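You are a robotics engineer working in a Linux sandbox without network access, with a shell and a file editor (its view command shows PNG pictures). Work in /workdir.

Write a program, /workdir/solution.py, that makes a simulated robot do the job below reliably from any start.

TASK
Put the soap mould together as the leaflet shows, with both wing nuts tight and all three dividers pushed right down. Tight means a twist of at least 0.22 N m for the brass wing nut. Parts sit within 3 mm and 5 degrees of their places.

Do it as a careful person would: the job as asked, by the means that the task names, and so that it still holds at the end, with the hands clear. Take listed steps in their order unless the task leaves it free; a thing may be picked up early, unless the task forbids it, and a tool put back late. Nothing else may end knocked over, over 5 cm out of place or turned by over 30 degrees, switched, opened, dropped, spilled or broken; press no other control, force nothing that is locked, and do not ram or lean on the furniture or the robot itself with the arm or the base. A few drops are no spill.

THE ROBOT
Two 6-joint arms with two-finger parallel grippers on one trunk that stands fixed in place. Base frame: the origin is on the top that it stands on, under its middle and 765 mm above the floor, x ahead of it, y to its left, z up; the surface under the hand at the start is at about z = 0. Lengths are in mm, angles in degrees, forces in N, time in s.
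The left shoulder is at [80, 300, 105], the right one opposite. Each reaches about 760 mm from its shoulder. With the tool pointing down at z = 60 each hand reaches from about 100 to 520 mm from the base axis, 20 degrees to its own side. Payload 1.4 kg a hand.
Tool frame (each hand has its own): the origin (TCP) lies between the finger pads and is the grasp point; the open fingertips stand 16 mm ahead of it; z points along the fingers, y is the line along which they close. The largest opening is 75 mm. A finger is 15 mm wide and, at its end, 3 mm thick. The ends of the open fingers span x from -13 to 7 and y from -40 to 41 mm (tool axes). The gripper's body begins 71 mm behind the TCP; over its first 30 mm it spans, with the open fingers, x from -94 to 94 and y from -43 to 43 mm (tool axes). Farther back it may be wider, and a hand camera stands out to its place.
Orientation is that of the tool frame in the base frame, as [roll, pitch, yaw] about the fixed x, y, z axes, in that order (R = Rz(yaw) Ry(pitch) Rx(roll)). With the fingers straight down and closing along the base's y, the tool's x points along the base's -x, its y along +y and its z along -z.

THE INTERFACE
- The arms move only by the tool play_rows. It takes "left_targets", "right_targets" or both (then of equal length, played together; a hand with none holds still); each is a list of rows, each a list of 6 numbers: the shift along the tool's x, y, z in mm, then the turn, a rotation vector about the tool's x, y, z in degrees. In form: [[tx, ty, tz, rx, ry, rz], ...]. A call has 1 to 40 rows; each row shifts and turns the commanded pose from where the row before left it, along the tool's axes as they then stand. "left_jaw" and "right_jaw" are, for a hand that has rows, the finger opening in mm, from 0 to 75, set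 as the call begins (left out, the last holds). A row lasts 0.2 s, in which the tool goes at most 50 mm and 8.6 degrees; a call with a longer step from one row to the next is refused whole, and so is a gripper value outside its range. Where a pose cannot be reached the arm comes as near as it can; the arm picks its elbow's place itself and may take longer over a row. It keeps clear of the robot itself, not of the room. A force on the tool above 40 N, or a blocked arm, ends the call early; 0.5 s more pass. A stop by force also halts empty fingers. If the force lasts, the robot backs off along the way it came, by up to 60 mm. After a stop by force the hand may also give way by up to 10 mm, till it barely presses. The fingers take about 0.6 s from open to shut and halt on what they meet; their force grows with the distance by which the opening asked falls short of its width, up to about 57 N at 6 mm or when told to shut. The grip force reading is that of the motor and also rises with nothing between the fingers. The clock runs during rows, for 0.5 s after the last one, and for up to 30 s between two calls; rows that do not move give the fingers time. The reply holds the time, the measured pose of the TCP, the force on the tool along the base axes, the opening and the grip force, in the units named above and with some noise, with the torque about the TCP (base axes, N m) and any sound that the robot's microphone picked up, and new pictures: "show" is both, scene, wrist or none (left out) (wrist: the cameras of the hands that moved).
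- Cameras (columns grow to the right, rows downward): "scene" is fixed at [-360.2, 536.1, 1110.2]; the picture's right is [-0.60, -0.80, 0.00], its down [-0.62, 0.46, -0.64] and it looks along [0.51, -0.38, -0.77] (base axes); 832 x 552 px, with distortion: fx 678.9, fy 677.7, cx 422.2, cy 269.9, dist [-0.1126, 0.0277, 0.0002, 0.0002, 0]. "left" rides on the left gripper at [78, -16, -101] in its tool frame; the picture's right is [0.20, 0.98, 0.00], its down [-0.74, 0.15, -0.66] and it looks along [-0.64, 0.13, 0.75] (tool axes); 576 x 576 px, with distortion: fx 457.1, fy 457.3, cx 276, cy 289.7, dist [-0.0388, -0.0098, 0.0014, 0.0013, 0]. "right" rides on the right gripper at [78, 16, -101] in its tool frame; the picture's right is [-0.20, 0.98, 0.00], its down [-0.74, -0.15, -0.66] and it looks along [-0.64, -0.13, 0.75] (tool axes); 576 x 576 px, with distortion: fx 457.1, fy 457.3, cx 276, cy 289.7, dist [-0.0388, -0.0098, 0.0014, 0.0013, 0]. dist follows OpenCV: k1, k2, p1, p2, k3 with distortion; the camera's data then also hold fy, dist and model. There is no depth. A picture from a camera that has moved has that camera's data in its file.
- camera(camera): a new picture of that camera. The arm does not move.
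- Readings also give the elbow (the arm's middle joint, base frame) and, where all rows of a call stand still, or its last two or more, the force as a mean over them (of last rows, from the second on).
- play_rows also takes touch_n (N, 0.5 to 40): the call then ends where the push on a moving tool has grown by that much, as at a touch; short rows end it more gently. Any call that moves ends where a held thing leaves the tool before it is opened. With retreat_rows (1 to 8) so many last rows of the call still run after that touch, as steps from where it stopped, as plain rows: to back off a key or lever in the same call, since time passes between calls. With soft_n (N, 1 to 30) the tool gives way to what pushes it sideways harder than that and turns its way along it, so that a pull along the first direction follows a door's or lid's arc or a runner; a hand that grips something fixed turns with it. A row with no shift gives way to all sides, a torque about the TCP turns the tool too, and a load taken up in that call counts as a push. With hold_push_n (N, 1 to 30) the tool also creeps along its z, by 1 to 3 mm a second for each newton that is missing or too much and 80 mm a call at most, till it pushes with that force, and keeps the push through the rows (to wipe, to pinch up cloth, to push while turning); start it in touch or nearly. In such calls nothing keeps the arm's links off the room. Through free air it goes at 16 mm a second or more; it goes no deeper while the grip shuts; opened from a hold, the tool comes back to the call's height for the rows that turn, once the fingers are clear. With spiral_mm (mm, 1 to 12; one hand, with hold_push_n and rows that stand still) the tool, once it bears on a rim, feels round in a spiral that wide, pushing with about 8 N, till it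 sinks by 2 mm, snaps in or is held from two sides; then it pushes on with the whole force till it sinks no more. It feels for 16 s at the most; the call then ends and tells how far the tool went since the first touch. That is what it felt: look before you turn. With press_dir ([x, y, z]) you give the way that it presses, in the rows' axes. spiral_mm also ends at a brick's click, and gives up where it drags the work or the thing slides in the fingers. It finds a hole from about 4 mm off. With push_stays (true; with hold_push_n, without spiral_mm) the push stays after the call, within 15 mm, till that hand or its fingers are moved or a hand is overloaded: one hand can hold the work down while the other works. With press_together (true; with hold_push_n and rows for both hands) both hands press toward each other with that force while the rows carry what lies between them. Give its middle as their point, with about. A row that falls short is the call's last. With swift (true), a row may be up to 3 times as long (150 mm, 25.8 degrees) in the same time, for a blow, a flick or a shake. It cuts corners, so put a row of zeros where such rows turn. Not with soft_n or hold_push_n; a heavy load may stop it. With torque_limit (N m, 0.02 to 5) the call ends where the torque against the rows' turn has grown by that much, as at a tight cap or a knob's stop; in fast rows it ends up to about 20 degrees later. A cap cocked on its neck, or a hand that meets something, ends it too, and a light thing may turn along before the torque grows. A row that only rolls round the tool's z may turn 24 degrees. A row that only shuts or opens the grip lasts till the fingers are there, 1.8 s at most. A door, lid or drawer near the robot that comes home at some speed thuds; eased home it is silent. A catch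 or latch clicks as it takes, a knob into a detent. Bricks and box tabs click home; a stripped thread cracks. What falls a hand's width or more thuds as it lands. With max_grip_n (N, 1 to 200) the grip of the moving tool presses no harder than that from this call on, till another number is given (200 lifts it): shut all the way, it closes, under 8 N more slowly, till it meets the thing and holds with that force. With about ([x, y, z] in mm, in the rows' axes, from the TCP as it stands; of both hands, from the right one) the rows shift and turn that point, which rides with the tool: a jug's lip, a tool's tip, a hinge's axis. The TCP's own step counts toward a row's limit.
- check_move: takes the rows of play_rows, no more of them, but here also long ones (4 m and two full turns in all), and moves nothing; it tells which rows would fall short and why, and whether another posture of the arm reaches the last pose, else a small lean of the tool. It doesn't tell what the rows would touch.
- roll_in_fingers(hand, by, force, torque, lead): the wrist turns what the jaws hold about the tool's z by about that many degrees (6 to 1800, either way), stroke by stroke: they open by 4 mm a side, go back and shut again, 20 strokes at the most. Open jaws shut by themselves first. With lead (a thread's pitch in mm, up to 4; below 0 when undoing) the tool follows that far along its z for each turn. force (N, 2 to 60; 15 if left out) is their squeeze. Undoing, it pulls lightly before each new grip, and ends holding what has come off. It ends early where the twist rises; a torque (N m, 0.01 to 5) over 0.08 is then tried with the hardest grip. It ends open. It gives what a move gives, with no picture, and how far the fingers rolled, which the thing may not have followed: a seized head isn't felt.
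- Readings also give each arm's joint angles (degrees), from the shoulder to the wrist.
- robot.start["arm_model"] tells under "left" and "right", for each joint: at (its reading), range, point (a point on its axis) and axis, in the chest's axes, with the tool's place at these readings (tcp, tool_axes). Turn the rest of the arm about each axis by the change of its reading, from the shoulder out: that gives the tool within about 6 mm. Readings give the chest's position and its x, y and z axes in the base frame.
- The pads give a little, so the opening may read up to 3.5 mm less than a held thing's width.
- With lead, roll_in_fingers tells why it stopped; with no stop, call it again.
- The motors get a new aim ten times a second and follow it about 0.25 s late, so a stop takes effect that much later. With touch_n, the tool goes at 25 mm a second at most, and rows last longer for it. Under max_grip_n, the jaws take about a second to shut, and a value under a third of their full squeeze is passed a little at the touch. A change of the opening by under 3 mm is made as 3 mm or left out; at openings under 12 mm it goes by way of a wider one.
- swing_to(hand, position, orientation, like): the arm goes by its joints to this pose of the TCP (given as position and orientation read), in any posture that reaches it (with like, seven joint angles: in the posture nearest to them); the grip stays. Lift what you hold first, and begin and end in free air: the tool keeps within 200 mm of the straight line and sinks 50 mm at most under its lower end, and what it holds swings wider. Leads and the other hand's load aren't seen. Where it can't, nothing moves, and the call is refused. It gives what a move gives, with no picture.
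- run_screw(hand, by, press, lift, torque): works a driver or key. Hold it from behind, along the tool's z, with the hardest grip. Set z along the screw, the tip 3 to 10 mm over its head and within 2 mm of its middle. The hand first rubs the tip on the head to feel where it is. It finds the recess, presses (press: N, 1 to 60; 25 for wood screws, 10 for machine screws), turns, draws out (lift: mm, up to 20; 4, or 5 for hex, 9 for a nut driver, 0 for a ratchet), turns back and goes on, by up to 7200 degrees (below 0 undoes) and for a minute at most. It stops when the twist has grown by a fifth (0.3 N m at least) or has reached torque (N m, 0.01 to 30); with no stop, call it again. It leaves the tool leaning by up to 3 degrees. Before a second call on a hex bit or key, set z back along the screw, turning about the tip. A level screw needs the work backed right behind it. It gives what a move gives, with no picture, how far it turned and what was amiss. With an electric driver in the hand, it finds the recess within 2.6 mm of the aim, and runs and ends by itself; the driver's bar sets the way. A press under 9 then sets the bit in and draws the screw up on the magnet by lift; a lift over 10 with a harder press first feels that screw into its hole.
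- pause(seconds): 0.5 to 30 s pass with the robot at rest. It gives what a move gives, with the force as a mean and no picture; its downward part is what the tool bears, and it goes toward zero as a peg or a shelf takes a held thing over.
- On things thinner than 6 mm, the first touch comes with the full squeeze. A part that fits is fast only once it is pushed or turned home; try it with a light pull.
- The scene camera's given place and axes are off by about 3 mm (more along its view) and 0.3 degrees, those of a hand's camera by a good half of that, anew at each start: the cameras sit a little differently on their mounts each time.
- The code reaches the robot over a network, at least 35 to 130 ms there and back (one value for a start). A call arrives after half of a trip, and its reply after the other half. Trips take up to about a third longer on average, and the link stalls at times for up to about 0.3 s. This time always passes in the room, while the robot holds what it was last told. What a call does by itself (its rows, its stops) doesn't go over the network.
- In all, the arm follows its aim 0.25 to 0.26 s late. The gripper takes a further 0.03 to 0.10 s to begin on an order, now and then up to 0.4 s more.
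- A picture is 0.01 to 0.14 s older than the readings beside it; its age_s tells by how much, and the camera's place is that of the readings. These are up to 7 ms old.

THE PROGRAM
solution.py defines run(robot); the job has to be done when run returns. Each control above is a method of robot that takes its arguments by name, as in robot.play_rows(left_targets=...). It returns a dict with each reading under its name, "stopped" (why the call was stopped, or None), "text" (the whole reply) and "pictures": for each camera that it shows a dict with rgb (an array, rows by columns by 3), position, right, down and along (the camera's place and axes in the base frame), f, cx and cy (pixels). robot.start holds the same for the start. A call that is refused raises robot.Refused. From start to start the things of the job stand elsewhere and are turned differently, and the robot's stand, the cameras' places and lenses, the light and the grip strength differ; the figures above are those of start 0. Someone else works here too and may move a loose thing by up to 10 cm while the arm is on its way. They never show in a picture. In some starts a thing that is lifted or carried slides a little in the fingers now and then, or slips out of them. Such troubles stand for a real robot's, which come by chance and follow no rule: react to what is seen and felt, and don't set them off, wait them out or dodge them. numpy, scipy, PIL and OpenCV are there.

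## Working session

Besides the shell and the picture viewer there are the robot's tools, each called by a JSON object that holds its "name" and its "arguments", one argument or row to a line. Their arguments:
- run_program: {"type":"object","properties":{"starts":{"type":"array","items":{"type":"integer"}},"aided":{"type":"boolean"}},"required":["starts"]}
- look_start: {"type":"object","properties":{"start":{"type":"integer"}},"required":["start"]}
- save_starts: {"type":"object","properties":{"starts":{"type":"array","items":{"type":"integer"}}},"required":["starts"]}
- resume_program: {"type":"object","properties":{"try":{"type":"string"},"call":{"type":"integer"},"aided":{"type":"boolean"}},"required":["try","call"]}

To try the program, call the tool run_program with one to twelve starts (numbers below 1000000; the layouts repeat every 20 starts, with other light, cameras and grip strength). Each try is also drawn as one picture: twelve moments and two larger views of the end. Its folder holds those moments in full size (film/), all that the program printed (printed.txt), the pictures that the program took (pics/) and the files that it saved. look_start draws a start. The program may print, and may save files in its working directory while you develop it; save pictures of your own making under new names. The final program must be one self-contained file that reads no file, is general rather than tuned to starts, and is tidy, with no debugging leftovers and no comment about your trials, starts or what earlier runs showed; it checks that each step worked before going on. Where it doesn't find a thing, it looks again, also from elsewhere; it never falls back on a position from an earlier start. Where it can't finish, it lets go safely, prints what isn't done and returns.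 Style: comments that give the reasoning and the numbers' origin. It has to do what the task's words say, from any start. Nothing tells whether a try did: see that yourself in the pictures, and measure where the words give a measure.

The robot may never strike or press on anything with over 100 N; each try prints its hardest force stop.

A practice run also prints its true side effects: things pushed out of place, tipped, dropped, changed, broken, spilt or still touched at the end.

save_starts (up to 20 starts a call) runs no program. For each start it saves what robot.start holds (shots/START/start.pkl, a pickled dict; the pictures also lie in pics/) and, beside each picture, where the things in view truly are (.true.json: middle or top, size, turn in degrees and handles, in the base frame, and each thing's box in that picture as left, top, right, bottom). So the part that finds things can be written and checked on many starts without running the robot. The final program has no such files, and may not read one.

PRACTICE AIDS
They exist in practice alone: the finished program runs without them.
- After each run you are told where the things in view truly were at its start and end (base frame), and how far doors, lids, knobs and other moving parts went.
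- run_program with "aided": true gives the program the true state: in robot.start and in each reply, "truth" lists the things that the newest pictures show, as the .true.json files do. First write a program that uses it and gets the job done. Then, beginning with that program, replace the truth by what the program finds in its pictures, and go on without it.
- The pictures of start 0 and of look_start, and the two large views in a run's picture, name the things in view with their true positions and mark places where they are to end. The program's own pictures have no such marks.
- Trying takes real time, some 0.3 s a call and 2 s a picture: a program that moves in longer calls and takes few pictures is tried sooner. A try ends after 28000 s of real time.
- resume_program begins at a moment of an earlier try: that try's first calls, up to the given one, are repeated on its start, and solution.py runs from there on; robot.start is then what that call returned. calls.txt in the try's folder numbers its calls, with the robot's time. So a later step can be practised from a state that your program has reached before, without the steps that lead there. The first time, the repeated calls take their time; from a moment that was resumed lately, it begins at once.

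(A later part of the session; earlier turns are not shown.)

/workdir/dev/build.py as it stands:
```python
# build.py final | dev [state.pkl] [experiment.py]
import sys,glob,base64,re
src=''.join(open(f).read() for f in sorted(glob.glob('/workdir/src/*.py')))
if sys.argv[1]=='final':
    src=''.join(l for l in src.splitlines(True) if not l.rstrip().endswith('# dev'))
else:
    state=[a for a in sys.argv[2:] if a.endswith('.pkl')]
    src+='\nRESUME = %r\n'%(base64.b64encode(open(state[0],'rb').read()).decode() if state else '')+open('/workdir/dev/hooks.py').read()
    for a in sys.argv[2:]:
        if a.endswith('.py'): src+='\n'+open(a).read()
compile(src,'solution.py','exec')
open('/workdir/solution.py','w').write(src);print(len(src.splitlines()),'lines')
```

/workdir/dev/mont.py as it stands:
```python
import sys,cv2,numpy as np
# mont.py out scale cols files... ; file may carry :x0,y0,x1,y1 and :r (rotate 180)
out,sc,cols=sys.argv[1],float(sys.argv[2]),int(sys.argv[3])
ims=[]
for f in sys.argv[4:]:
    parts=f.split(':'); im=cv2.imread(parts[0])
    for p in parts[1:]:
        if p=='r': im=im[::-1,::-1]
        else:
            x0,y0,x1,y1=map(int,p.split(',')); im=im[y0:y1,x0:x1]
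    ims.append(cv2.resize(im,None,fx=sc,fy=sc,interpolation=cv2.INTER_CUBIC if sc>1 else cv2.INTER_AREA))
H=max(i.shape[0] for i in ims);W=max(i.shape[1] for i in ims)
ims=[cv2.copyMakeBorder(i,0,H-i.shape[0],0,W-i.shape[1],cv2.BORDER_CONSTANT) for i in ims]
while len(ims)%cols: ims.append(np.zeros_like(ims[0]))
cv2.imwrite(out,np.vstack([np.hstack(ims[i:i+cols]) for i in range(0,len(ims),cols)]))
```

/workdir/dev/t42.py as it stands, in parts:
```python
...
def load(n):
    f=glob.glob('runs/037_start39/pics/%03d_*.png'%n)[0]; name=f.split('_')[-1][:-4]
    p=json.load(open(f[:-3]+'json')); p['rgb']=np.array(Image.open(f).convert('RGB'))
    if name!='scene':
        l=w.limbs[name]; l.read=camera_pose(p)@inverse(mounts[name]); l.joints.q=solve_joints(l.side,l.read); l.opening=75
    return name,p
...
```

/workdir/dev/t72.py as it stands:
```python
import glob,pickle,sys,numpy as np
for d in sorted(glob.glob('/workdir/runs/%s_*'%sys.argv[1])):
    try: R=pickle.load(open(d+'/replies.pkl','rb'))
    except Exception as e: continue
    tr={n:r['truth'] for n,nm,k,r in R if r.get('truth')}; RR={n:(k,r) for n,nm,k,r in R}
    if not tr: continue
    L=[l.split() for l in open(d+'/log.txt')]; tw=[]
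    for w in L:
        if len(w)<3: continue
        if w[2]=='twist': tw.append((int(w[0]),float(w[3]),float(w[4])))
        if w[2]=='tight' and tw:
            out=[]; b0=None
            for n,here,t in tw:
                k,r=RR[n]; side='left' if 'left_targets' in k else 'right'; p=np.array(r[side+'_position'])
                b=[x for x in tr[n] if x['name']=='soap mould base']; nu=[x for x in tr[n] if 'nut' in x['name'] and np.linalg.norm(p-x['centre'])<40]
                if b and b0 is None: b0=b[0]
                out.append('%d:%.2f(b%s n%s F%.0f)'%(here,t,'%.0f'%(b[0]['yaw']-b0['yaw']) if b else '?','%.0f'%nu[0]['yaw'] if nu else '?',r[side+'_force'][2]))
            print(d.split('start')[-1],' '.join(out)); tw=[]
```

{"name": "run_program", "arguments": {
  "starts": [149,144,137,121],
  "aided": true
}}

```text
start 149: the program ran to its end; ended at 845 s after 504 calls; force stops 0; side effects: none; picture: runs/049_start149/film.png
truly, at the start (base frame, mm): soap mould base middle [252.0, 104.0, 46.0], turned -93.0 degrees; soap mould side middle [298.0, 452.0, 38.0], turned -3.0 degrees; soap mould end middle [312.0, -118.0, 36.0], turned -93.0 degrees; soap mould side middle [295.0, 382.0, 38.0], turned -3.0 degrees; soap mould end middle [309.0, -188.0, 36.0], turned -93.0 degrees; short soap divider middle [330.0, -258.0, 42.0], turned -3.0 degrees; long soap divider middle [292.0, 312.0, 42.0], turned -3.0 degrees; brass wing nut middle [145.0, -70.0, 17.0], turned 160.0 degrees; brass wing nut middle [164.0, -201.0, 17.0], turned -179.0 degrees; left soap mould parts board middle [295.0, 382.0, 12.0], turned -93.0 degrees; right soap mould parts board middle [269.0, -177.0, 12.0], turned -93.0 degrees; soap mould leaflet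 middle [522.0, 91.0, 133.0], turned -92.0 degrees
truly, at the end (base frame, mm): soap mould base middle [247.0, 101.0, 46.0], turned -98.0 degrees; soap mould side middle [196.0, 107.0, 46.0], turned -98.0 degrees; soap mould end middle [261.0, 211.0, 48.0], turned 82.0 degrees; short soap divider middle [205.0, -253.0, 42.0], turned -3.0 degrees; soap mould side middle [297.0, 94.0, 46.0], turned -98.0 degrees; soap mould end middle [232.0, -11.0, 48.0], turned -98.0 degrees; short soap divider middle [330.0, -258.0, 42.0], turned -3.0 degrees; long soap divider middle [292.0, 312.0, 42.0], turned -3.0 degrees; brass wing nut middle [263.0, 222.0, 87.0], turned -126.0 degrees; brass wing nut middle [231.0, -20.0, 87.0], turned -36.0 degrees; left soap mould parts board middle [295.0, 382.0, 12.0], turned -93.0 degrees; right soap mould parts board middle [269.0, -177.0, 12.0], turned -93.0 degrees; soap mould leaflet middle [522.0, 91.0, 133.0], turned -92.0 degrees
The mould is together.

start 144: the program ran to its end; ended at 841 s after 523 calls; force stops 0; side effects: none; picture: runs/049_start144/film.png
truly, at the start (base frame, mm): soap mould base middle [307.0, 28.0, 46.0], turned -94.0 degrees; soap mould side middle [364.0, 375.0, 38.0], turned -4.0 degrees; soap mould end middle [359.0, -195.0, 36.0], turned -94.0 degrees; short soap divider middle [249.0, -327.0, 42.0], turned -4.0 degrees; soap mould side middle [358.0, 305.0, 38.0], turned -4.0 degrees; soap mould end middle [354.0, -265.0, 36.0], turned -94.0 degrees; short soap divider middle [373.0, -336.0, 42.0], turned -4.0 degrees; long soap divider middle [353.0, 235.0, 42.0], turned -4.0 degrees; brass wing nut middle [211.0, -150.0, 17.0], turned -59.0 degrees; brass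 wing nut middle [197.0, -288.0, 17.0], turned -171.0 degrees; left soap mould parts board middle [358.0, 305.0, 12.0], turned -94.0 degrees; right soap mould parts board middle [315.0, -253.0, 12.0], turned -94.0 degrees; soap mould leaflet middle [576.0, 7.0, 133.0], turned -93.0 degrees
truly, at the end (base frame, mm): soap mould base middle [300.0, 26.0, 46.0], turned -100.0 degrees; soap mould side middle [249.0, 34.0, 46.0], turned -100.0 degrees; soap mould end middle [318.0, 136.0, 48.0], turned 80.0 degrees; short soap divider middle [249.0, -327.0, 42.0], turned -4.0 degrees; soap mould side middle [349.0, 17.0, 46.0], turned -100.0 degrees; soap mould end middle [280.0, -85.0, 48.0], turned -100.0 degrees; short soap divider middle [373.0, -336.0, 42.0], turned -4.0 degrees; long soap divider middle [353.0, 235.0, 42.0], turned -4.0 degrees; brass wing nut middle [320.0, 146.0, 87.0], turned -135.0 degrees; brass wing nut middle [279.0, -95.0, 87.0], turned -33.0 degrees; left soap mould parts board middle [358.0, 305.0, 12.0], turned -94.0 degrees; right soap mould parts board middle [315.0, -253.0, 12.0], turned -94.0 degrees; soap mould leaflet middle [576.0, 7.0, 133.0], turned -93.0 degrees
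The mould is together.

start 137: the program ran to its end; ended at 717 s after 469 calls; force stops 0; side effects: none; picture: runs/049_start137/film.png
truly, at the start (base frame, mm): soap mould base middle [295.0, 23.0, 46.0], turned -84.0 degrees; soap mould side middle [295.0, 369.0, 38.0], turned 5.0 degrees; soap mould end middle [386.0, -188.0, 36.0], turned -84.0 degrees; short soap divider middle [300.0, -336.0, 42.0], turned 6.0 degrees; soap mould side middle [302.0, 299.0, 38.0], turned 5.0 degrees; soap mould end middle [392.0, -257.0, 36.0], turned -84.0 degrees; short soap divider middle [424.0, -324.0, 42.0], turned 6.0 degrees; long soap divider middle [308.0, 230.0, 42.0], turned 5.0 degrees; brass wing nut middle [203.0, -169.0, 17.0], turned -62.0 degrees; brass wing nut middle [244.0, -237.0, 17.0], turned -55.0 degrees; right soap mould parts board middle [352.0, -253.0, 12.0], turned -84.0 degrees; left soap mould parts board middle [301.0, 299.0, 12.0], turned -85.0 degrees; soap mould leaflet middle [567.0, 43.0, 133.0], turned -83.0 degrees
truly, at the end (base frame, mm): soap mould base middle [299.0, 23.0, 46.0], turned -84.0 degrees; soap mould side middle [350.0, 28.0, 46.0], turned -84.0 degrees; soap mould end middle [310.0, -89.0, 48.0], turned -84.0 degrees; short soap divider middle [300.0, -336.0, 42.0], turned 6.0 degrees; soap mould side middle [248.0, 18.0, 46.0], turned -84.0 degrees; soap mould end middle [288.0, 134.0, 48.0], turned 96.0 degrees; short soap divider middle [424.0, -324.0, 42.0], turned 6.0 degrees; long soap divider middle [308.0, 230.0, 42.0], turned 5.0 degrees; brass wing nut middle [287.0, 145.0, 87.0], turned 160.0 degrees; brass wing nut middle [311.0, -98.0, 87.0], turned -41.0 degrees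; left soap mould parts board middle [301.0, 299.0, 12.0], turned -85.0 degrees; right soap mould parts board middle [352.0, -253.0, 12.0], turned -84.0 degrees; soap mould leaflet middle [567.0, 43.0, 133.0], turned -83.0 degrees
The mould is together.

start 121: the program ran to its end; ended at 875 s after 582 calls; force stops 0; side effects: none; picture: runs/049_start121/film.png
truly, at the start (base frame, mm): soap mould base middle [318.0, 54.0, 46.0], turned -90.0 degrees; soap mould side middle [357.0, 398.0, 38.0], turned -1.0 degrees; soap mould end middle [387.0, -165.0, 36.0], turned -90.0 degrees; short soap divider middle [286.0, -305.0, 42.0], turned 0.0 degrees; soap mould side middle [356.0, 328.0, 38.0], turned -1.0 degrees; soap mould end middle [387.0, -235.0, 36.0], turned -90.0 degrees; short soap divider middle [411.0, -305.0, 42.0], turned 0.0 degrees; long soap divider middle [356.0, 258.0, 42.0], turned -1.0 degrees; brass wing nut middle [226.0, -175.0, 17.0], turned -88.0 degrees; brass wing nut middle [218.0, -264.0, 17.0], turned 167.0 degrees; left soap mould parts board middle [356.0, 328.0, 12.0], turned -91.0 degrees; right soap mould parts board middle [347.0, -227.0, 12.0], turned -90.0 degrees; soap mould leaflet middle [593.0, 45.0, 133.0], turned -90.0 degrees
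truly, at the end (base frame, mm): soap mould base middle [316.0, 55.0, 46.0], turned -91.0 degrees; soap mould side middle [367.0, 53.0, 46.0], turned -91.0 degrees; soap mould end middle [318.0, 167.0, 48.0], turned 89.0 degrees; short soap divider middle [286.0, -304.0, 42.0], turned 0.0 degrees; soap mould side middle [265.0, 55.0, 46.0], turned -91.0 degrees; soap mould end middle [314.0, -58.0, 48.0], turned -91.0 degrees; short soap divider middle [411.0, -305.0, 42.0], turned 0.0 degrees; long soap divider middle [356.0, 258.0, 42.0], turned -1.0 degrees; brass wing nut middle [314.0, -67.0, 87.0], turned 83.0 degrees; brass wing nut middle [318.0, 177.0, 87.0], turned -127.0 degrees; left soap mould parts board middle [356.0, 328.0, 12.0], turned -91.0 degrees; right soap mould parts board middle [347.0, -227.0, 12.0], turned -90.0 degrees; soap mould leaflet middle [593.0, 45.0, 133.0], turned -90.0 degrees
The mould is together.
```

```bash
cd /workdir; bash dev/sm.sh 049 | sed -E 's/( \([0-9]+ moved [a-z]+\))+/ (m)/g' | cut -c1-420; python3 dev/t72.py 049; grep -h "  twist" runs/049_start149/log.txt runs/049_start144/log.txt | cut -c1-100; python3 - <<'E'
import pickle
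for s in (149,144):
    R=pickle.load(open(f'/workdir/runs/049_start{s}/replies.pkl','rb')); last=None; o=[]
    for n,nm,k,r in R:
        for t in r.get('truth') or []:
            if t['name']=='soap mould base':
                v=(*t['centre'][:2],t['yaw'])
                if last is None or abs(v[2]-last[2])>=1 and abs(v[0]-last[0])+abs(v[1]-last[1])>1 or abs(v[0]-last[0])>2: o.append((n,*map(int,v))); last=v
    print(s,o)
E
```

```text
121:  Lsi0.1 Lsi0. Ren1. Ren12_ Len0. Rnu7w44/43 [305 nut doesn't go in].T02 PUSH@425 Rnu25w10/31>w44/52.T02 875s 2285s
137:  Lsi0. Lsi0. Ren1. Ren3 [180 left arm fell short]. Rnu22w44/12>w17/81.T02 Rnu24w10/1>w44/59.T02 717s 1921s
144:  Lsi0 (m) {65 the held thing left the tool; the commanded pose i} [65 side slipped from the fingers] Lsi19 (m)> (m). Lsi0. Ren1. Ren12_ Len0. Rnu17w44/31. (m)T02 Rnu24w10/1>w44/58.T02 841s 2161s
149:  Lsi0. Lsi0 (m) {91 the held thing left the tool; the commanded pose i} [91 side slipped from the fingers] Lsi19 (m)>. Ren1. Ren14_ Len1. Lnu11w44/47.T02 Lnu22 [371 nut has shifted] Rnu24w10/2>w44/51.T02 845s 2160s
121 277:0.24(b0 n116 F2) 265:0.28(b0 n113 F2) 255:0.36(b0 n105 F10) 250:0.29(b0 n100 F6) 240:0.41(b0 n91 F10) 236:0.44(b0 n87 F7) 232:0.44(b0 n83 F7)
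121 87:0.20(b0 n-75 F6) 75:0.21(b0 n-82 F8) 63:0.35(b0 n-93 F6) 58:0.30(b0 n-98 F11) 49:0.32(b0 n-107 F9) 45:0.31(b0 n-111 F9) 223:0.33(b0 n-113 F2) 216:0.39(b0 n-119 F8) 212:0.37(b0 n-123 F10) 208:0.52(b0 n-127 F8)
137 157:0.23(b0 n3 F6) 145:0.31(b0 n-5 F5) 137:0.34(b0 n-13 F7) 131:0.34(b0 n-19 F9) 125:0.42(b0 n-25 F9) 121:0.39(b0 n-29 F10) 117:0.41(b0 n-33 F7) 113:0.42(b0 n-36 F10) 109:0.58(b0 n-40 F10)
137 178:0.26(b0 n-156 F1) 166:0.31(b0 n-162 F4) 158:0.33(b0 n-170 F4) 151:0.31(b0 n-176 F7) 143:0.40(b0 n176 F9) 139:0.38(b0 n172 F6) 135:0.40(b0 n168 F5) 131:0.42(b0 n164 F8) 127:0.44(b0 n160 F6)
144 170:0.19(b0 n4 F1) 158:0.28(b0 n-5 F5) 148:0.36(b0 n-15 F8) 143:0.35(b0 n-19 F10) 138:0.45(b0 n-25 F11) 134:0.45(b0 n-29 F8) 130:0.50(b0 n-32 F11)
144 94:0.22(b0 n-73 F5) 82:0.18(b0 n-82 F5) 70:0.33(b0 n-92 F8) 63:0.29(b0 n-98 F12) 53:0.34(b0 n-107 F10) 47:0.37(b0 n-113 F12) 43:0.35(b0 n-117 F8) 40:0.39(b0 n-120 F10) 223:0.25(b0 n-121 F4) 211:0.47(b0 n-126 F8) 207:0.45(b0 n-130 F7) 203:0.49(b0 n-134 F7)
149 170:0.18(b0 n6 F6) 158:0.27(b0 n-3 F6) 147:0.32(b0 n-14 F4) 139:0.32(b0 n-21 F8) 135:0.35(b-1 n-26 F9) 318:0.32(b-1 n-27 F4) 310:0.47(b-1 n-31 F4) 306:0.56(b-1 n-35 F5)
149 261:0.18(b0 n-85 F7) 249:0.30(b0 n-89 F6) 240:0.28(b0 n-98 F11) 230:0.38(b0 n-108 F10) 226:0.32(b0 n-112 F13) 218:0.39(b0 n-119 F10) 214:0.52(b0 n-123 F13) 210:0.35(b0 n-126 F13)
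347 536s   twist 170.32 0.18 16.60 [2.2 2.9 5.6] -2.25
348 538s   twist 158.32 0.27 16.60 [3.4 3.1 6.7] -2.26
349 540s   twist 147.07 0.32 16.60 [2.5 1.8 6.4] -2.24
350 541s   twist 139.57 0.32 16.60 [3.9 3.1 9.0] -2.50
351 542s   twist 135.00 0.35 16.60 [4.5 3.7 8.8] -2.43
356 552s   twist 318.00 0.32 16.60 [-2.4 -1.6 3.6] -2.17
357 554s   twist 310.50 0.47 16.60 [-2.6 -4.3 4.4] -2.44
358 555s   twist 306.50 0.56 16.60 [-3.3 -5.0 5.9] -2.54
491 827s   twist 261.71 0.18 16.30 [-1.9 -0.1 6.5] -2.63
492 829s   twist 249.71 0.30 16.30 [-2.1 -0.3 6.8] -2.74
493 831s   twist 240.71 0.28 16.30 [-0.9 2.9 10.4] -2.95
494 832s   twist 230.21 0.38 16.60 [-2.9 1.4 9.0] -3.01
495 834s   twist 226.21 0.32 16.30 [-1.2 2.0 13.1] -3.33
496 835s   twist 218.71 0.39 16.60 [-3.2 1.9 9.4] -3.27
497 837s   twist 214.71 0.52 16.60 [-1.4 3.2 12.8] -3.51
498 838s   twist 210.71 0.35 16.60 [-1.0 1.5 13.2] -3.53
378 562s   twist 170.93 0.19 16.80 [-1.2 -1.3 0.8] -3.37
379 563s   twist 158.93 0.28 16.80 [3.6 2.0 5.2] -3.44
380 565s   twist 148.43 0.36 16.80 [4.0 1.1 7.6] -3.55
381 566s   twist 143.93 0.35 16.80 [3.5 2.5 10.6] -3.74
382 568s   twist 138.68 0.45 16.80 [4.7 1.9 10.3] -3.76
383 569s   twist 134.68 0.45 16.80 [2.0 -0.9 8.5] -3.79
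384 570s   twist 130.68 0.50 16.80 [3.9 0.9 11.1] -4.00
502 810s   twist 94.37 0.22 16.40 [0.2 0.6 5.5] -1.87
503 811s   twist 82.37 0.18 16.40 [0.2 -0.2 6.9] -1.99
504 813s   twist 70.37 0.33 16.40 [2.6 -1.5 7.9] -1.76
505 814s   twist 63.62 0.29 16.40 [3.1 -1.1 11.1] -2.00
506 816s   twist 53.87 0.34 16.40 [3.0 -0.4 10.5] -1.82
507 817s   twist 47.87 0.37 16.40 [1.6 -1.1 11.7] -1.86
508 818s   twist 43.87 0.35 16.40 [-0.7 -0.8 10.1] -1.66
509 820s   twist 40.00 0.39 16.40 [0.3 -0.9 10.3] -1.75
514 829s   twist 223.00 0.25 16.40 [-1.6 1.6 3.3] -3.01
515 831s   twist 211.00 0.47 16.80 [-3.1 3.7 5.7] -3.16
516 832s   twist 207.00 0.45 16.80 [-3.8 2.2 7.5] -3.34
517 834s   twist 203.00 0.49 16.80 [-4.2 4.3 7.0] -3.41
149 [(1, 252, 104, -93), (111, 247, 102, -95), (329, 245, 102, -96), (351, 245, 100, -97), (482, 247, 101, -98)]
144 [(1, 307, 28, -94), (345, 305, 28, -95), (359, 303, 27, -96), (362, 301, 26, -97), (366, 296, 24, -99), (368, 298, 24, -98), (456, 299, 25, -100)]
```

```bash
cd /workdir && python3 dev/build.py final && cp solution.py dev/final_050.py && rm -rf src_050 && cp -r src src_050; grep -nE "dev\(|checkpoint|# dev|truth|open\(|pickle|imwrite|traceback|__import__" solution.py; awk 'length>140' solution.py | wc -l; diff dev/final_048.py solution.py; ls -d runs/*_start1[5-7]? | sed 's/.*start//' | sort -un | xargs
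```

```text
3031 lines
0
1344,1347c1344,1347
<             self.jaw = options[self.name + "_jaw"] = float(np.clip(jaw, 0, 75))
<         if apart(self.aim, aims[0])[1] > 8.4:       # a row may turn by 8.6 degrees at most
<             aims = [between(self.aim, aims[0], 0.5), *aims]
<         aims = np.array(aims)
---
>             options[self.name + "_jaw"] = float(np.clip(jaw, 0, 75))
>         # The way to the first pose may take several rows, each of at most 50 mm and 8.6 degrees.
>         count = int(np.divide(apart(self.aim, aims[0]), (48, 8.4)).max()) + 1
>         aims = np.array([*between(self.aim, aims[0], np.arange(1, count + 1) / count), *aims[1:]])
1351a1352
>             self.jaw = options.get(self.name + "_jaw", self.jaw)
2244c2245,2246
<     TIGHT = 0.44        # N m as read: twice what is asked, for the joints' friction and the noise may each add 0.1
---
>     TIGHT = 0.33        # N m as read: the 0.22 asked for, and about 0.1 that is only the joints' friction
>     AMPLE = 0.42        # beyond that, the whole mould may turn along on the table
2251a2254
>         self.twists = []                # all readings taken in tightening
2328c2331,2332
<         first = self.yaws[0] + 12
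---
>         # A shorter stroke isn't worth it; on the boss, the hand turns some 13 degrees before it even meets the wings.
>         first = self.yaws[0] + (25 if behind else 12)
2332c2336
<                 self.swing(first + (yaw - first) % 180, height)
---
>                 self.swing(min(first + (yaw - first) % 180, self.yaws[-1]), height)
2358a2363,2366
>     def tight(self):
>         """Readings scatter by some 0.04 N m, so it takes three that are ample on average, or seven that are enough."""
>         return sum(self.twists[-3:]) >= 3 * self.AMPLE or sum(twist > self.TIGHT for twist in self.twists) >= 7
> 
2364,2365c2372,2373
<         arm, twists, behind = self.arm, [0.0], 80
<         self.swing_back(True, behind, 3)
---
>         arm, twist, behind, below = self.arm, 0.0, 80, 3
>         self.swing_back(True, behind, below)
2368,2372c2376,2381
<         # Readings scatter by some 0.04 N m, so two in a row have to agree. The twist grows by 0.1 N m in 15 degrees.
<         while min(twists[-2:]) < self.TIGHT and self.here > self.yaws[0]:
<             self.here = max(self.here - np.clip(75 * (self.TIGHT - twists[-1]), 4, 12), self.yaws[0])
<             arm.move(self.arc(self.here, self.here, height - 5, 1) * 4)
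<             twists.append(arm.limb.torque[2])
---
>         while not self.tight() and self.here > self.yaws[0]:
>             self.here = max(self.here - np.clip(75 * (self.AMPLE - twist), 4, 12), self.yaws[0])
>             # The more it twists, the harder it holds the mould down on the table: by 2 to 4 mm, or some 4 to 8 N.
>             arm.move(self.arc(self.here, self.here, height - below - np.clip(11 * twist, 2, 4), 1) * 4)
>             twist = arm.limb.torque[2]
>             self.twists.append(twist)
2374c2383
<         return min(twists[-2:]) >= self.TIGHT
---
>         return self.tight()
2996c3005
<             except Trouble as trouble:
---
>             except (Trouble, self.robot.Refused):
155 156
```

```bash
cd /workdir && cmp solution.py dev/final_050.py && echo "solution.py is the final build" && ls runs | tail -5
```

```text
solution.py is the final build
048_start156
049_start121
049_start137
049_start144
049_start149
```

{"name": "run_program", "arguments": {
  "starts": [169,164,165,167,168,170,171,172,173,174,177,161],
  "aided": false
}}

```text
start 169: the program ran to its end; ended at 961 s after 670 calls; force stops 0; side effects: none; picture: runs/050_start169/film.png
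truly, at the start (base frame, mm): soap mould base middle [252.0, 104.0, 46.0], turned -93.0 degrees; soap mould side middle [298.0, 452.0, 38.0], turned -3.0 degrees; soap mould end middle [312.0, -118.0, 36.0], turned -93.0 degrees; short soap divider middle [205.0, -253.0, 42.0], turned -3.0 degrees; soap mould side middle [295.0, 382.0, 38.0], turned -3.0 degrees; soap mould end middle [309.0, -188.0, 36.0], turned -93.0 degrees; short soap divider middle [330.0, -258.0, 42.0], turned -3.0 degrees; long soap divider middle [292.0, 312.0, 42.0], turned -3.0 degrees; brass wing nut middle [145.0, -70.0, 17.0], turned 160.0 degrees; brass wing nut middle [164.0, -201.0, 17.0], turned -179.0 degrees; left soap mould parts board middle [295.0, 382.0, 12.0], turned -93.0 degrees; right soap mould parts board middle [269.0, -177.0, 12.0], turned -93.0 degrees; soap mould leaflet middle [522.0, 91.0, 133.0], turned -92.0 degrees; nativity scene ground middle [292.0, 427.0, -209.0], turned -3.0 degrees
truly, at the end (base frame, mm): soap mould base middle [256.0, 103.0, 46.0], turned -94.0 degrees; soap mould side middle [205.0, 106.0, 46.0], turned -94.0 degrees; soap mould end middle [262.0, 215.0, 48.0], turned 86.0 degrees; short soap divider middle [254.0, 71.0, 54.0], turned 176.0 degrees; soap mould side middle [306.0, 100.0, 46.0], turned -94.0 degrees; soap mould end middle [249.0, -9.0, 48.0], turned -94.0 degrees; short soap divider middle [258.0, 133.0, 54.0], turned -4.0 degrees; long soap divider middle [256.0, 102.0, 54.0], turned -93.0 degrees; brass wing nut middle [263.0, 225.0, 87.0], turned -137.0 degrees; brass wing nut middle [248.0, -19.0, 87.0], turned -139.0 degrees; left soap mould parts board middle [295.0, 382.0, 12.0], turned -93.0 degrees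; right soap mould parts board middle [269.0, -177.0, 12.0], turned -93.0 degrees; soap mould leaflet middle [522.0, 91.0, 133.0], turned -92.0 degrees
The mould is together.

start 164: the program ran to its end; ended at 1177 s after 874 calls; force stops 2, the hardest at 45 N; side effects: none; picture: runs/050_start164/film.png
truly, at the start (base frame, mm): soap mould base middle [307.0, 28.0, 46.0], turned -94.0 degrees; soap mould side middle [364.0, 375.0, 38.0], turned -4.0 degrees; soap mould end middle [359.0, -195.0, 36.0], turned -94.0 degrees; short soap divider middle [249.0, -327.0, 42.0], turned -4.0 degrees; soap mould side middle [358.0, 305.0, 38.0], turned -4.0 degrees; soap mould end middle [354.0, -265.0, 36.0], turned -94.0 degrees; short soap divider middle [373.0, -336.0, 42.0], turned -4.0 degrees; long soap divider middle [353.0, 235.0, 42.0], turned -4.0 degrees; brass wing nut middle [211.0, -150.0, 17.0], turned -59.0 degrees; brass wing nut middle [197.0, -288.0, 17.0], turned -171.0 degrees; left soap mould parts board middle [358.0, 305.0, 12.0], turned -94.0 degrees; right soap mould parts board middle [315.0, -253.0, 12.0], turned -94.0 degrees; soap mould leaflet middle [576.0, 7.0, 133.0], turned -93.0 degrees
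truly, at the end (base frame, mm): soap mould base middle [308.0, 27.0, 46.0], turned -94.0 degrees; soap mould side middle [359.0, 23.0, 46.0], turned -94.0 degrees; soap mould end middle [301.0, -86.0, 48.0], turned -94.0 degrees; short soap divider middle [307.0, -5.0, 54.0], turned 176.0 degrees; soap mould side middle [257.0, 30.0, 46.0], turned -94.0 degrees; soap mould end middle [315.0, 138.0, 48.0], turned 86.0 degrees; short soap divider middle [310.0, 57.0, 54.0], turned -4.0 degrees; long soap divider middle [308.0, 26.0, 54.0], turned -94.0 degrees; brass wing nut middle [300.0, -95.0, 87.0], turned 42.0 degrees; brass wing nut middle [317.0, 148.0, 87.0], turned -95.0 degrees; left soap mould parts board middle [358.0, 305.0, 12.0], turned -94.0 degrees; right soap mould parts board middle [315.0, -254.0, 12.0], turned -94.0 degrees; soap mould leaflet middle [576.0, 7.0, 133.0], turned -93.0 degrees
The mould is together.

start 165: the program ran to its end; ended at 961 s after 664 calls; force stops 0; side effects: none; picture: runs/050_start165/film.png
truly, at the start (base frame, mm): soap mould base middle [309.0, -4.0, 46.0], turned -98.0 degrees; soap mould side middle [426.0, 327.0, 38.0], turned -9.0 degrees; soap mould end middle [347.0, -230.0, 36.0], turned -98.0 degrees; short soap divider middle [229.0, -354.0, 42.0], turned -8.0 degrees; soap mould side middle [415.0, 258.0, 38.0], turned -9.0 degrees; soap mould end middle [337.0, -300.0, 36.0], turned -98.0 degrees; short soap divider middle [352.0, -372.0, 42.0], turned -8.0 degrees; long soap divider middle [403.0, 189.0, 42.0], turned -9.0 degrees; brass wing nut middle [171.0, -197.0, 17.0], turned -159.0 degrees; brass wing nut middle [195.0, -275.0, 17.0], turned -117.0 degrees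; left soap mould parts board middle [415.0, 258.0, 12.0], turned -99.0 degrees; right soap mould parts board middle [299.0, -286.0, 12.0], turned -98.0 degrees; soap mould leaflet middle [606.0, -58.0, 133.0], turned -98.0 degrees
truly, at the end (base frame, mm): soap mould base middle [315.0, -3.0, 46.0], turned -100.0 degrees; soap mould side middle [264.0, 5.0, 46.0], turned -100.0 degrees; soap mould end middle [334.0, 107.0, 48.0], turned 80.0 degrees; short soap divider middle [309.0, -34.0, 54.0], turned 170.0 degrees; soap mould side middle [365.0, -12.0, 46.0], turned -100.0 degrees; soap mould end middle [295.0, -114.0, 48.0], turned -100.0 degrees; short soap divider middle [320.0, 27.0, 54.0], turned -10.0 degrees; long soap divider middle [315.0, -3.0, 54.0], turned -100.0 degrees; brass wing nut middle [294.0, -124.0, 87.0], turned -3.0 degrees; left soap mould parts board middle [415.0, 258.0, 12.0], turned -99.0 degrees; right soap mould parts board middle [298.0, -286.0, 12.0], turned -98.0 degrees; soap mould leaflet middle [606.0, -58.0, 133.0], turned -98.0 degrees
The mould is together.

start 167: the program ran to its end; ended at 1102 s after 759 calls; force stops 0; side effects: none; picture: runs/050_start167/film.png
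truly, at the start (base frame, mm): soap mould base middle [306.0, 66.0, 46.0], turned -93.0 degrees; soap mould side middle [384.0, 412.0, 38.0], turned -5.0 degrees; soap mould end middle [364.0, -157.0, 36.0], turned -93.0 degrees; short soap divider middle [257.0, -290.0, 42.0], turned -3.0 degrees; soap mould side middle [378.0, 342.0, 38.0], turned -5.0 degrees; soap mould end middle [360.0, -226.0, 36.0], turned -93.0 degrees; short soap divider middle [382.0, -297.0, 42.0], turned -3.0 degrees; long soap divider middle [372.0, 272.0, 42.0], turned -5.0 degrees; brass wing nut middle [195.0, -134.0, 16.0], turned 44.0 degrees; left soap mould parts board middle [378.0, 342.0, 12.0], turned -95.0 degrees; right soap mould parts board middle [321.0, -216.0, 12.0], turned -93.0 degrees; soap mould leaflet middle [594.0, 43.0, 133.0], turned -94.0 degrees
truly, at the end (base frame, mm): soap mould base middle [304.0, 63.0, 46.0], turned -95.0 degrees; soap mould side middle [355.0, 58.0, 46.0], turned -95.0 degrees; soap mould end middle [294.0, -50.0, 48.0], turned -95.0 degrees; short soap divider middle [302.0, 31.0, 54.0], turned 175.0 degrees; soap mould side middle [253.0, 67.0, 46.0], turned -95.0 degrees; soap mould end middle [313.0, 174.0, 48.0], turned 85.0 degrees; short soap divider middle [307.0, 92.0, 54.0], turned -5.0 degrees; long soap divider middle [304.0, 62.0, 54.0], turned -95.0 degrees; brass wing nut middle [293.0, -59.0, 87.0], turned -24.0 degrees; brass wing nut middle [315.0, 184.0, 87.0], turned -139.0 degrees; left soap mould parts board middle [378.0, 342.0, 12.0], turned -95.0 degrees; right soap mould parts board middle [321.0, -216.0, 12.0], turned -93.0 degrees; soap mould leaflet middle [594.0, 43.0, 133.0], turned -94.0 degrees
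The mould is together.

start 168: the program ran to its end; ended at 879 s after 605 calls; force stops 0; side effects: none; picture: runs/050_start168/film.png
truly, at the start (base frame, mm): soap mould base middle [293.0, 47.0, 46.0], turned -85.0 degrees; soap mould side middle [306.0, 393.0, 38.0], turned 5.0 degrees; soap mould end middle [380.0, -165.0, 36.0], turned -85.0 degrees; short soap divider middle [292.0, -312.0, 42.0], turned 5.0 degrees; soap mould side middle [311.0, 324.0, 38.0], turned 5.0 degrees; soap mould end middle [386.0, -235.0, 36.0], turned -85.0 degrees; short soap divider middle [416.0, -302.0, 42.0], turned 5.0 degrees; long soap divider middle [317.0, 254.0, 42.0], turned 5.0 degrees; brass wing nut middle [224.0, -187.0, 17.0], turned 31.0 degrees; brass wing nut middle [239.0, -251.0, 17.0], turned -108.0 degrees; right soap mould parts board middle [345.0, -230.0, 12.0], turned -85.0 degrees; left soap mould parts board middle [311.0, 324.0, 12.0], turned -85.0 degrees; soap mould leaflet middle [573.0, 64.0, 133.0], turned -84.0 degrees; nativity scene ground middle [292.0, 373.0, -209.0], turned 5.0 degrees
truly, at the end (base frame, mm): soap mould base middle [293.0, 48.0, 46.0], turned -86.0 degrees; soap mould side middle [344.0, 51.0, 46.0], turned -86.0 degrees; soap mould end middle [302.0, -65.0, 48.0], turned -86.0 degrees; short soap divider middle [295.0, 16.0, 54.0], turned 4.0 degrees; soap mould side middle [242.0, 44.0, 46.0], turned -86.0 degrees; soap mould end middle [284.0, 159.0, 48.0], turned 94.0 degrees; short soap divider middle [290.0, 77.0, 54.0], turned 4.0 degrees; long soap divider middle [293.0, 47.0, 54.0], turned -85.0 degrees; brass wing nut middle [302.0, -74.0, 87.0], turned 43.0 degrees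; brass wing nut middle [284.0, 169.0, 87.0], turned 145.0 degrees; left soap mould parts board middle [311.0, 324.0, 12.0], turned -85.0 degrees; right soap mould parts board middle [345.0, -230.0, 12.0], turned -85.0 degrees; soap mould leaflet middle [573.0, 64.0, 133.0], turned -84.0 degrees
The mould is together.

start 170: the program ran to its end; ended at 969 s after 670 calls; force stops 0; side effects: none; picture: runs/050_start170/film.png
truly, at the start (base frame, mm): soap mould base middle [310.0, 70.0, 46.0], turned -85.0 degrees; soap mould side middle [357.0, 430.0, 38.0], turned 2.0 degrees; soap mould end middle [395.0, -136.0, 36.0], turned -85.0 degrees; short soap divider middle [308.0, -284.0, 42.0], turned 5.0 degrees; soap mould side middle [360.0, 360.0, 38.0], turned 2.0 degrees; soap mould end middle [401.0, -206.0, 36.0], turned -85.0 degrees; short soap divider middle [432.0, -273.0, 42.0], turned 5.0 degrees; long soap divider middle [362.0, 290.0, 42.0], turned 2.0 degrees; brass wing nut middle [206.0, -144.0, 9.0], turned 34.0 degrees; brass wing nut middle [275.0, -175.0, 17.0], turned -51.0 degrees; left soap mould parts board middle [360.0, 360.0, 12.0], turned -88.0 degrees; right soap mould parts board middle [361.0, -201.0, 12.0], turned -85.0 degrees; soap mould leaflet middle [610.0, 89.0, 133.0], turned -87.0 degrees
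truly, at the end (base frame, mm): soap mould base middle [313.0, 70.0, 46.0], turned -85.0 degrees; soap mould side middle [363.0, 75.0, 46.0], turned -85.0 degrees; soap mould end middle [302.0, 182.0, 48.0], turned 95.0 degrees; short soap divider middle [315.0, 38.0, 54.0], turned 5.0 degrees; soap mould side middle [262.0, 65.0, 46.0], turned -85.0 degrees; soap mould end middle [323.0, -42.0, 48.0], turned -85.0 degrees; short soap divider middle [309.0, 100.0, 54.0], turned 6.0 degrees; long soap divider middle [313.0, 70.0, 54.0], turned -85.0 degrees; brass wing nut middle [302.0, 192.0, 87.0], turned -115.0 degrees; brass wing nut middle [324.0, -51.0, 87.0], turned -13.0 degrees; left soap mould parts board middle [360.0, 360.0, 12.0], turned -88.0 degrees; right soap mould parts board middle [361.0, -201.0, 12.0], turned -85.0 degrees; soap mould leaflet middle [610.0, 89.0, 133.0], turned -87.0 degrees
The mould is together.

start 171: the program ran to its end; ended at 970 s after 671 calls; force stops 0; side effects: none; picture: runs/050_start171/film.png
truly, at the start (base frame, mm): soap mould base middle [312.0, 69.0, 46.0], turned -98.0 degrees; soap mould side middle [392.0, 411.0, 38.0], turned -8.0 degrees; soap mould end middle [351.0, -158.0, 36.0], turned -98.0 degrees; short soap divider middle [232.0, -282.0, 42.0], turned -8.0 degrees; soap mould side middle [382.0, 342.0, 38.0], turned -8.0 degrees; soap mould end middle [341.0, -227.0, 36.0], turned -98.0 degrees; short soap divider middle [356.0, -299.0, 42.0], turned -8.0 degrees; long soap divider middle [372.0, 272.0, 42.0], turned -8.0 degrees; brass wing nut middle [240.0, -138.0, 17.0], turned 62.0 degrees; left soap mould parts board middle [381.0, 342.0, 12.0], turned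 -98.0 degrees; right soap mould parts board middle [302.0, -213.0, 12.0], turned -98.0 degrees; soap mould leaflet middle [580.0, 30.0, 133.0], turned -97.0 degrees
truly, at the end (base frame, mm): soap mould base middle [315.0, 67.0, 46.0], turned -98.0 degrees; soap mould side middle [366.0, 59.0, 46.0], turned -98.0 degrees; soap mould end middle [299.0, -45.0, 48.0], turned -98.0 degrees; short soap divider middle [311.0, 36.0, 54.0], turned 172.0 degrees; soap mould side middle [264.0, 74.0, 46.0], turned -98.0 degrees; soap mould end middle [331.0, 177.0, 48.0], turned 82.0 degrees; short soap divider middle [320.0, 96.0, 54.0], turned -9.0 degrees; long soap divider middle [315.0, 66.0, 54.0], turned -98.0 degrees; brass wing nut middle [333.0, 187.0, 87.0], turned -119.0 degrees; brass wing nut middle [297.0, -54.0, 87.0], turned -167.0 degrees; left soap mould parts board middle [381.0, 342.0, 12.0], turned -98.0 degrees; right soap mould parts board middle [302.0, -212.0, 12.0], turned -98.0 degrees; soap mould leaflet middle [580.0, 30.0, 133.0], turned -97.0 degrees
The mould is together.

start 172: the program ran to its end; ended at 962 s after 666 calls; force stops 0; side effects: none; picture: runs/050_start172/film.png
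truly, at the start (base frame, mm): soap mould base middle [315.0, 62.0, 46.0], turned -89.0 degrees; soap mould side middle [377.0, 412.0, 38.0], turned -4.0 degrees; soap mould end middle [374.0, -155.0, 36.0], turned -92.0 degrees; short soap divider middle [269.0, -291.0, 42.0], turned -2.0 degrees; soap mould side middle [372.0, 342.0, 38.0], turned -4.0 degrees; soap mould end middle [372.0, -225.0, 36.0], turned -92.0 degrees; short soap divider middle [394.0, -295.0, 42.0], turned -2.0 degrees; long soap divider middle [367.0, 272.0, 42.0], turned -4.0 degrees; brass wing nut middle [186.0, -137.0, 9.0], turned 164.0 degrees; left soap mould parts board middle [372.0, 342.0, 12.0], turned -94.0 degrees; right soap mould parts board middle [332.0, -215.0, 12.0], turned -92.0 degrees; soap mould leaflet middle [592.0, 46.0, 133.0], turned -93.0 degrees
truly, at the end (base frame, mm): soap mould base middle [317.0, 59.0, 46.0], turned -89.0 degrees; soap mould side middle [266.0, 58.0, 46.0], turned -89.0 degrees; soap mould end middle [314.0, 171.0, 48.0], turned 91.0 degrees; short soap divider middle [318.0, 27.0, 54.0], turned 1.0 degrees; soap mould side middle [368.0, 60.0, 46.0], turned -89.0 degrees; soap mould end middle [320.0, -53.0, 48.0], turned -89.0 degrees; short soap divider middle [316.0, 89.0, 54.0], turned 2.0 degrees; long soap divider middle [317.0, 59.0, 54.0], turned -88.0 degrees; brass wing nut middle [314.0, 181.0, 87.0], turned 154.0 degrees; brass wing nut middle [320.0, -63.0, 87.0], turned -106.0 degrees; left soap mould parts board middle [372.0, 342.0, 12.0], turned -94.0 degrees; right soap mould parts board middle [332.0, -215.0, 12.0], turned -92.0 degrees; soap mould leaflet middle [592.0, 46.0, 133.0], turned -93.0 degrees
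The mould is together.

start 173: the program ran to its end; ended at 903 s after 644 calls; force stops 1, the hardest at 42 N; side effects: none; picture: runs/050_start173/film.png
truly, at the start (base frame, mm): soap mould base middle [256.0, 128.0, 46.0], turned -89.0 degrees; soap mould side middle [288.0, 486.0, 38.0], turned 3.0 degrees; soap mould end middle [319.0, -78.0, 36.0], turned -88.0 degrees; short soap divider middle [223.0, -220.0, 42.0], turned 2.0 degrees; soap mould side middle [292.0, 416.0, 38.0], turned 3.0 degrees; soap mould end middle [321.0, -148.0, 36.0], turned -88.0 degrees; short soap divider middle [348.0, -217.0, 42.0], turned 2.0 degrees; long soap divider middle [295.0, 346.0, 42.0], turned 3.0 degrees; brass wing nut middle [171.0, -77.0, 17.0], turned -142.0 degrees; brass wing nut middle [167.0, -161.0, 17.0], turned 43.0 degrees; left soap mould parts board middle [291.0, 416.0, 12.0], turned -87.0 degrees; soap mould leaflet middle [546.0, 148.0, 133.0], turned -86.0 degrees; right soap mould parts board middle [280.0, -141.0, 12.0], turned -88.0 degrees
truly, at the end (base frame, mm): soap mould base middle [257.0, 127.0, 46.0], turned -89.0 degrees; soap mould side middle [308.0, 128.0, 46.0], turned -88.0 degrees; soap mould end middle [260.0, 14.0, 48.0], turned -89.0 degrees; short soap divider middle [257.0, 96.0, 54.0], turned -179.0 degrees; soap mould side middle [206.0, 125.0, 46.0], turned -89.0 degrees; soap mould end middle [254.0, 239.0, 48.0], turned 91.0 degrees; short soap divider middle [256.0, 158.0, 54.0], turned 2.0 degrees; long soap divider middle [257.0, 127.0, 54.0], turned -88.0 degrees; brass wing nut middle [254.0, 249.0, 87.0], turned 6.0 degrees; brass wing nut middle [260.0, 5.0, 87.0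], turned 77.0 degrees; left soap mould parts board middle [291.0, 416.0, 12.0], turned -87.0 degrees; soap mould leaflet middle [546.0, 148.0, 133.0], turned -86.0 degrees; right soap mould parts board middle [281.0, -141.0, 12.0], turned -88.0 degrees
The mould is together.

start 174: the program ran to its end; ended at 1447 s after 1047 calls; force stops 0; side effects: none; picture: runs/050_start174/film.png
truly, at the start (base frame, mm): soap mould base middle [289.0, 106.0, 46.0], turned -94.0 degrees; soap mould side middle [384.0, 443.0, 38.0], turned -4.0 degrees; soap mould end middle [349.0, -118.0, 36.0], turned -93.0 degrees; short soap divider middle [241.0, -251.0, 42.0], turned -3.0 degrees; soap mould side middle [379.0, 373.0, 38.0], turned -4.0 degrees; soap mould end middle [345.0, -187.0, 36.0], turned -93.0 degrees; short soap divider middle [366.0, -258.0, 42.0], turned -3.0 degrees; long soap divider middle [374.0, 303.0, 42.0], turned -4.0 degrees; brass wing nut middle [214.0, -107.0, 20.0], turned -93.0 degrees; left soap mould parts board middle [379.0, 373.0, 12.0], turned -94.0 degrees; right soap mould parts board middle [305.0, -177.0, 12.0], turned -93.0 degrees; soap mould leaflet middle [599.0, 77.0, 133.0], turned -93.0 degrees
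truly, at the end (base frame, mm): soap mould base middle [286.0, 108.0, 46.0], turned -98.0 degrees; soap mould side middle [336.0, 100.0, 46.0], turned -98.0 degrees; soap mould end middle [269.0, -4.0, 48.0], turned -98.0 degrees; short soap divider middle [281.0, 77.0, 54.0], turned -8.0 degrees; soap mould side middle [235.0, 115.0, 46.0], turned -98.0 degrees; soap mould end middle [301.0, 219.0, 48.0], turned 82.0 degrees; short soap divider middle [289.0, 138.0, 54.0], turned -8.0 degrees; long soap divider middle [285.0, 107.0, 54.0], turned -98.0 degrees; brass wing nut middle [268.0, -13.0, 87.0], turned 179.0 degrees; brass wing nut middle [303.0, 229.0, 87.0], turned -124.0 degrees; left soap mould parts board middle [379.0, 373.0, 12.0], turned -94.0 degrees; right soap mould parts board middle [305.0, -176.0, 12.0], turned -93.0 degrees; soap mould leaflet middle [599.0, 77.0, 133.0], turned -93.0 degrees
The mould is together.

start 177: the program ran to its end; ended at 1010 s after 711 calls; force stops 1, the hardest at 41 N; side effects: none; picture: runs/050_start177/film.png
truly, at the start (base frame, mm): soap mould base middle [295.0, 23.0, 46.0], turned -84.0 degrees; soap mould side middle [295.0, 369.0, 38.0], turned 5.0 degrees; soap mould end middle [386.0, -188.0, 36.0], turned -84.0 degrees; short soap divider middle [300.0, -336.0, 42.0], turned 6.0 degrees; soap mould side middle [302.0, 299.0, 38.0], turned 5.0 degrees; soap mould end middle [392.0, -257.0, 36.0], turned -84.0 degrees; short soap divider middle [424.0, -324.0, 42.0], turned 6.0 degrees; long soap divider middle [308.0, 230.0, 42.0], turned 5.0 degrees; brass wing nut middle [203.0, -169.0, 17.0], turned -62.0 degrees; brass wing nut middle [244.0, -237.0,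 17.0], turned -55.0 degrees; right soap mould parts board middle [352.0, -253.0, 12.0], turned -84.0 degrees; left soap mould parts board middle [301.0, 299.0, 12.0], turned -85.0 degrees; soap mould leaflet middle [567.0, 43.0, 133.0], turned -83.0 degrees
truly, at the end (base frame, mm): soap mould base middle [298.0, 23.0, 46.0], turned -87.0 degrees; soap mould side middle [247.0, 20.0, 46.0], turned -87.0 degrees; soap mould end middle [305.0, -89.0, 48.0], turned -87.0 degrees; short soap divider middle [301.0, -8.0, 54.0], turned 3.0 degrees; soap mould side middle [349.0, 25.0, 46.0], turned -87.0 degrees; soap mould end middle [292.0, 135.0, 48.0], turned 93.0 degrees; short soap divider middle [297.0, 53.0, 54.0], turned 3.0 degrees; long soap divider middle [299.0, 23.0, 54.0], turned -87.0 degrees; brass wing nut middle [292.0, 145.0, 87.0], turned 157.0 degrees; brass wing nut middle [305.0, -99.0, 87.0], turned -45.0 degrees; left soap mould parts board middle [301.0, 299.0, 12.0], turned -85.0 degrees; right soap mould parts board middle [352.0, -253.0, 12.0], turned -84.0 degrees; soap mould leaflet middle [567.0, 43.0, 133.0], turned -83.0 degrees
The mould is together.

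start 161: the program ran to its end; ended at 1087 s after 785 calls; force stops 0; side effects: none; picture: runs/050_start161/film.png
truly, at the start (base frame, mm): soap mould base middle [318.0, 54.0, 46.0], turned -90.0 degrees; soap mould side middle [357.0, 398.0, 38.0], turned -1.0 degrees; soap mould end middle [387.0, -165.0, 36.0], turned -90.0 degrees; short soap divider middle [286.0, -305.0, 42.0], turned 0.0 degrees; soap mould side middle [356.0, 328.0, 38.0], turned -1.0 degrees; soap mould end middle [387.0, -235.0, 36.0], turned -90.0 degrees; short soap divider middle [411.0, -305.0, 42.0], turned 0.0 degrees; long soap divider middle [356.0, 258.0, 42.0], turned -1.0 degrees; brass wing nut middle [226.0, -175.0, 17.0], turned -88.0 degrees; brass wing nut middle [218.0, -264.0, 17.0], turned 167.0 degrees; left soap mould parts board middle [356.0, 328.0, 12.0], turned -91.0 degrees; right soap mould parts board middle [347.0, -227.0, 12.0], turned -90.0 degrees; soap mould leaflet middle [593.0, 45.0, 133.0], turned -90.0 degrees
truly, at the end (base frame, mm): soap mould base middle [317.0, 55.0, 46.0], turned -90.0 degrees; soap mould side middle [267.0, 55.0, 46.0], turned -90.0 degrees; soap mould end middle [318.0, 166.0, 48.0], turned 90.0 degrees; short soap divider middle [317.0, 23.0, 54.0], turned 0.0 degrees; soap mould side middle [369.0, 54.0, 46.0], turned -90.0 degrees; soap mould end middle [317.0, -58.0, 48.0], turned -91.0 degrees; short soap divider middle [317.0, 85.0, 54.0], turned 0.0 degrees; long soap divider middle [317.0, 54.0, 54.0], turned -90.0 degrees; brass wing nut middle [317.0, -67.0, 87.0], turned 139.0 degrees; brass wing nut middle [318.0, 177.0, 87.0], turned 153.0 degrees; left soap mould parts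 board middle [356.0, 329.0, 12.0], turned -91.0 degrees; right soap mould parts board middle [347.0, -227.0, 12.0], turned -90.0 degrees; soap mould leaflet middle [593.0, 45.0, 133.0], turned -90.0 degrees
The mould is together.
```

```bash
cd /workdir && cmp solution.py runs/050_start165/solution.py && cmp solution.py dev/final_050.py && echo same; python3 dev/mont.py v/a.png 0.55 4 $(ls runs/050_start165/pics/*.png | sort -t/ -k4 -n | tail -12); for s in 174 164; do n=$(ls runs/050_start$s/pics/*_{left,right}.png | wc -l); echo $s $n; python3 dev/mont.py v/b$s.png 0.28 10 $(ls runs/050_start$s/pics/*_{left,right}.png | sort -t/ -k4 -n | awk -v n=$n 'int(NR*80/n)>int((NR-1)*80/n)'); done
```

```text
same
174 219
164 168
```

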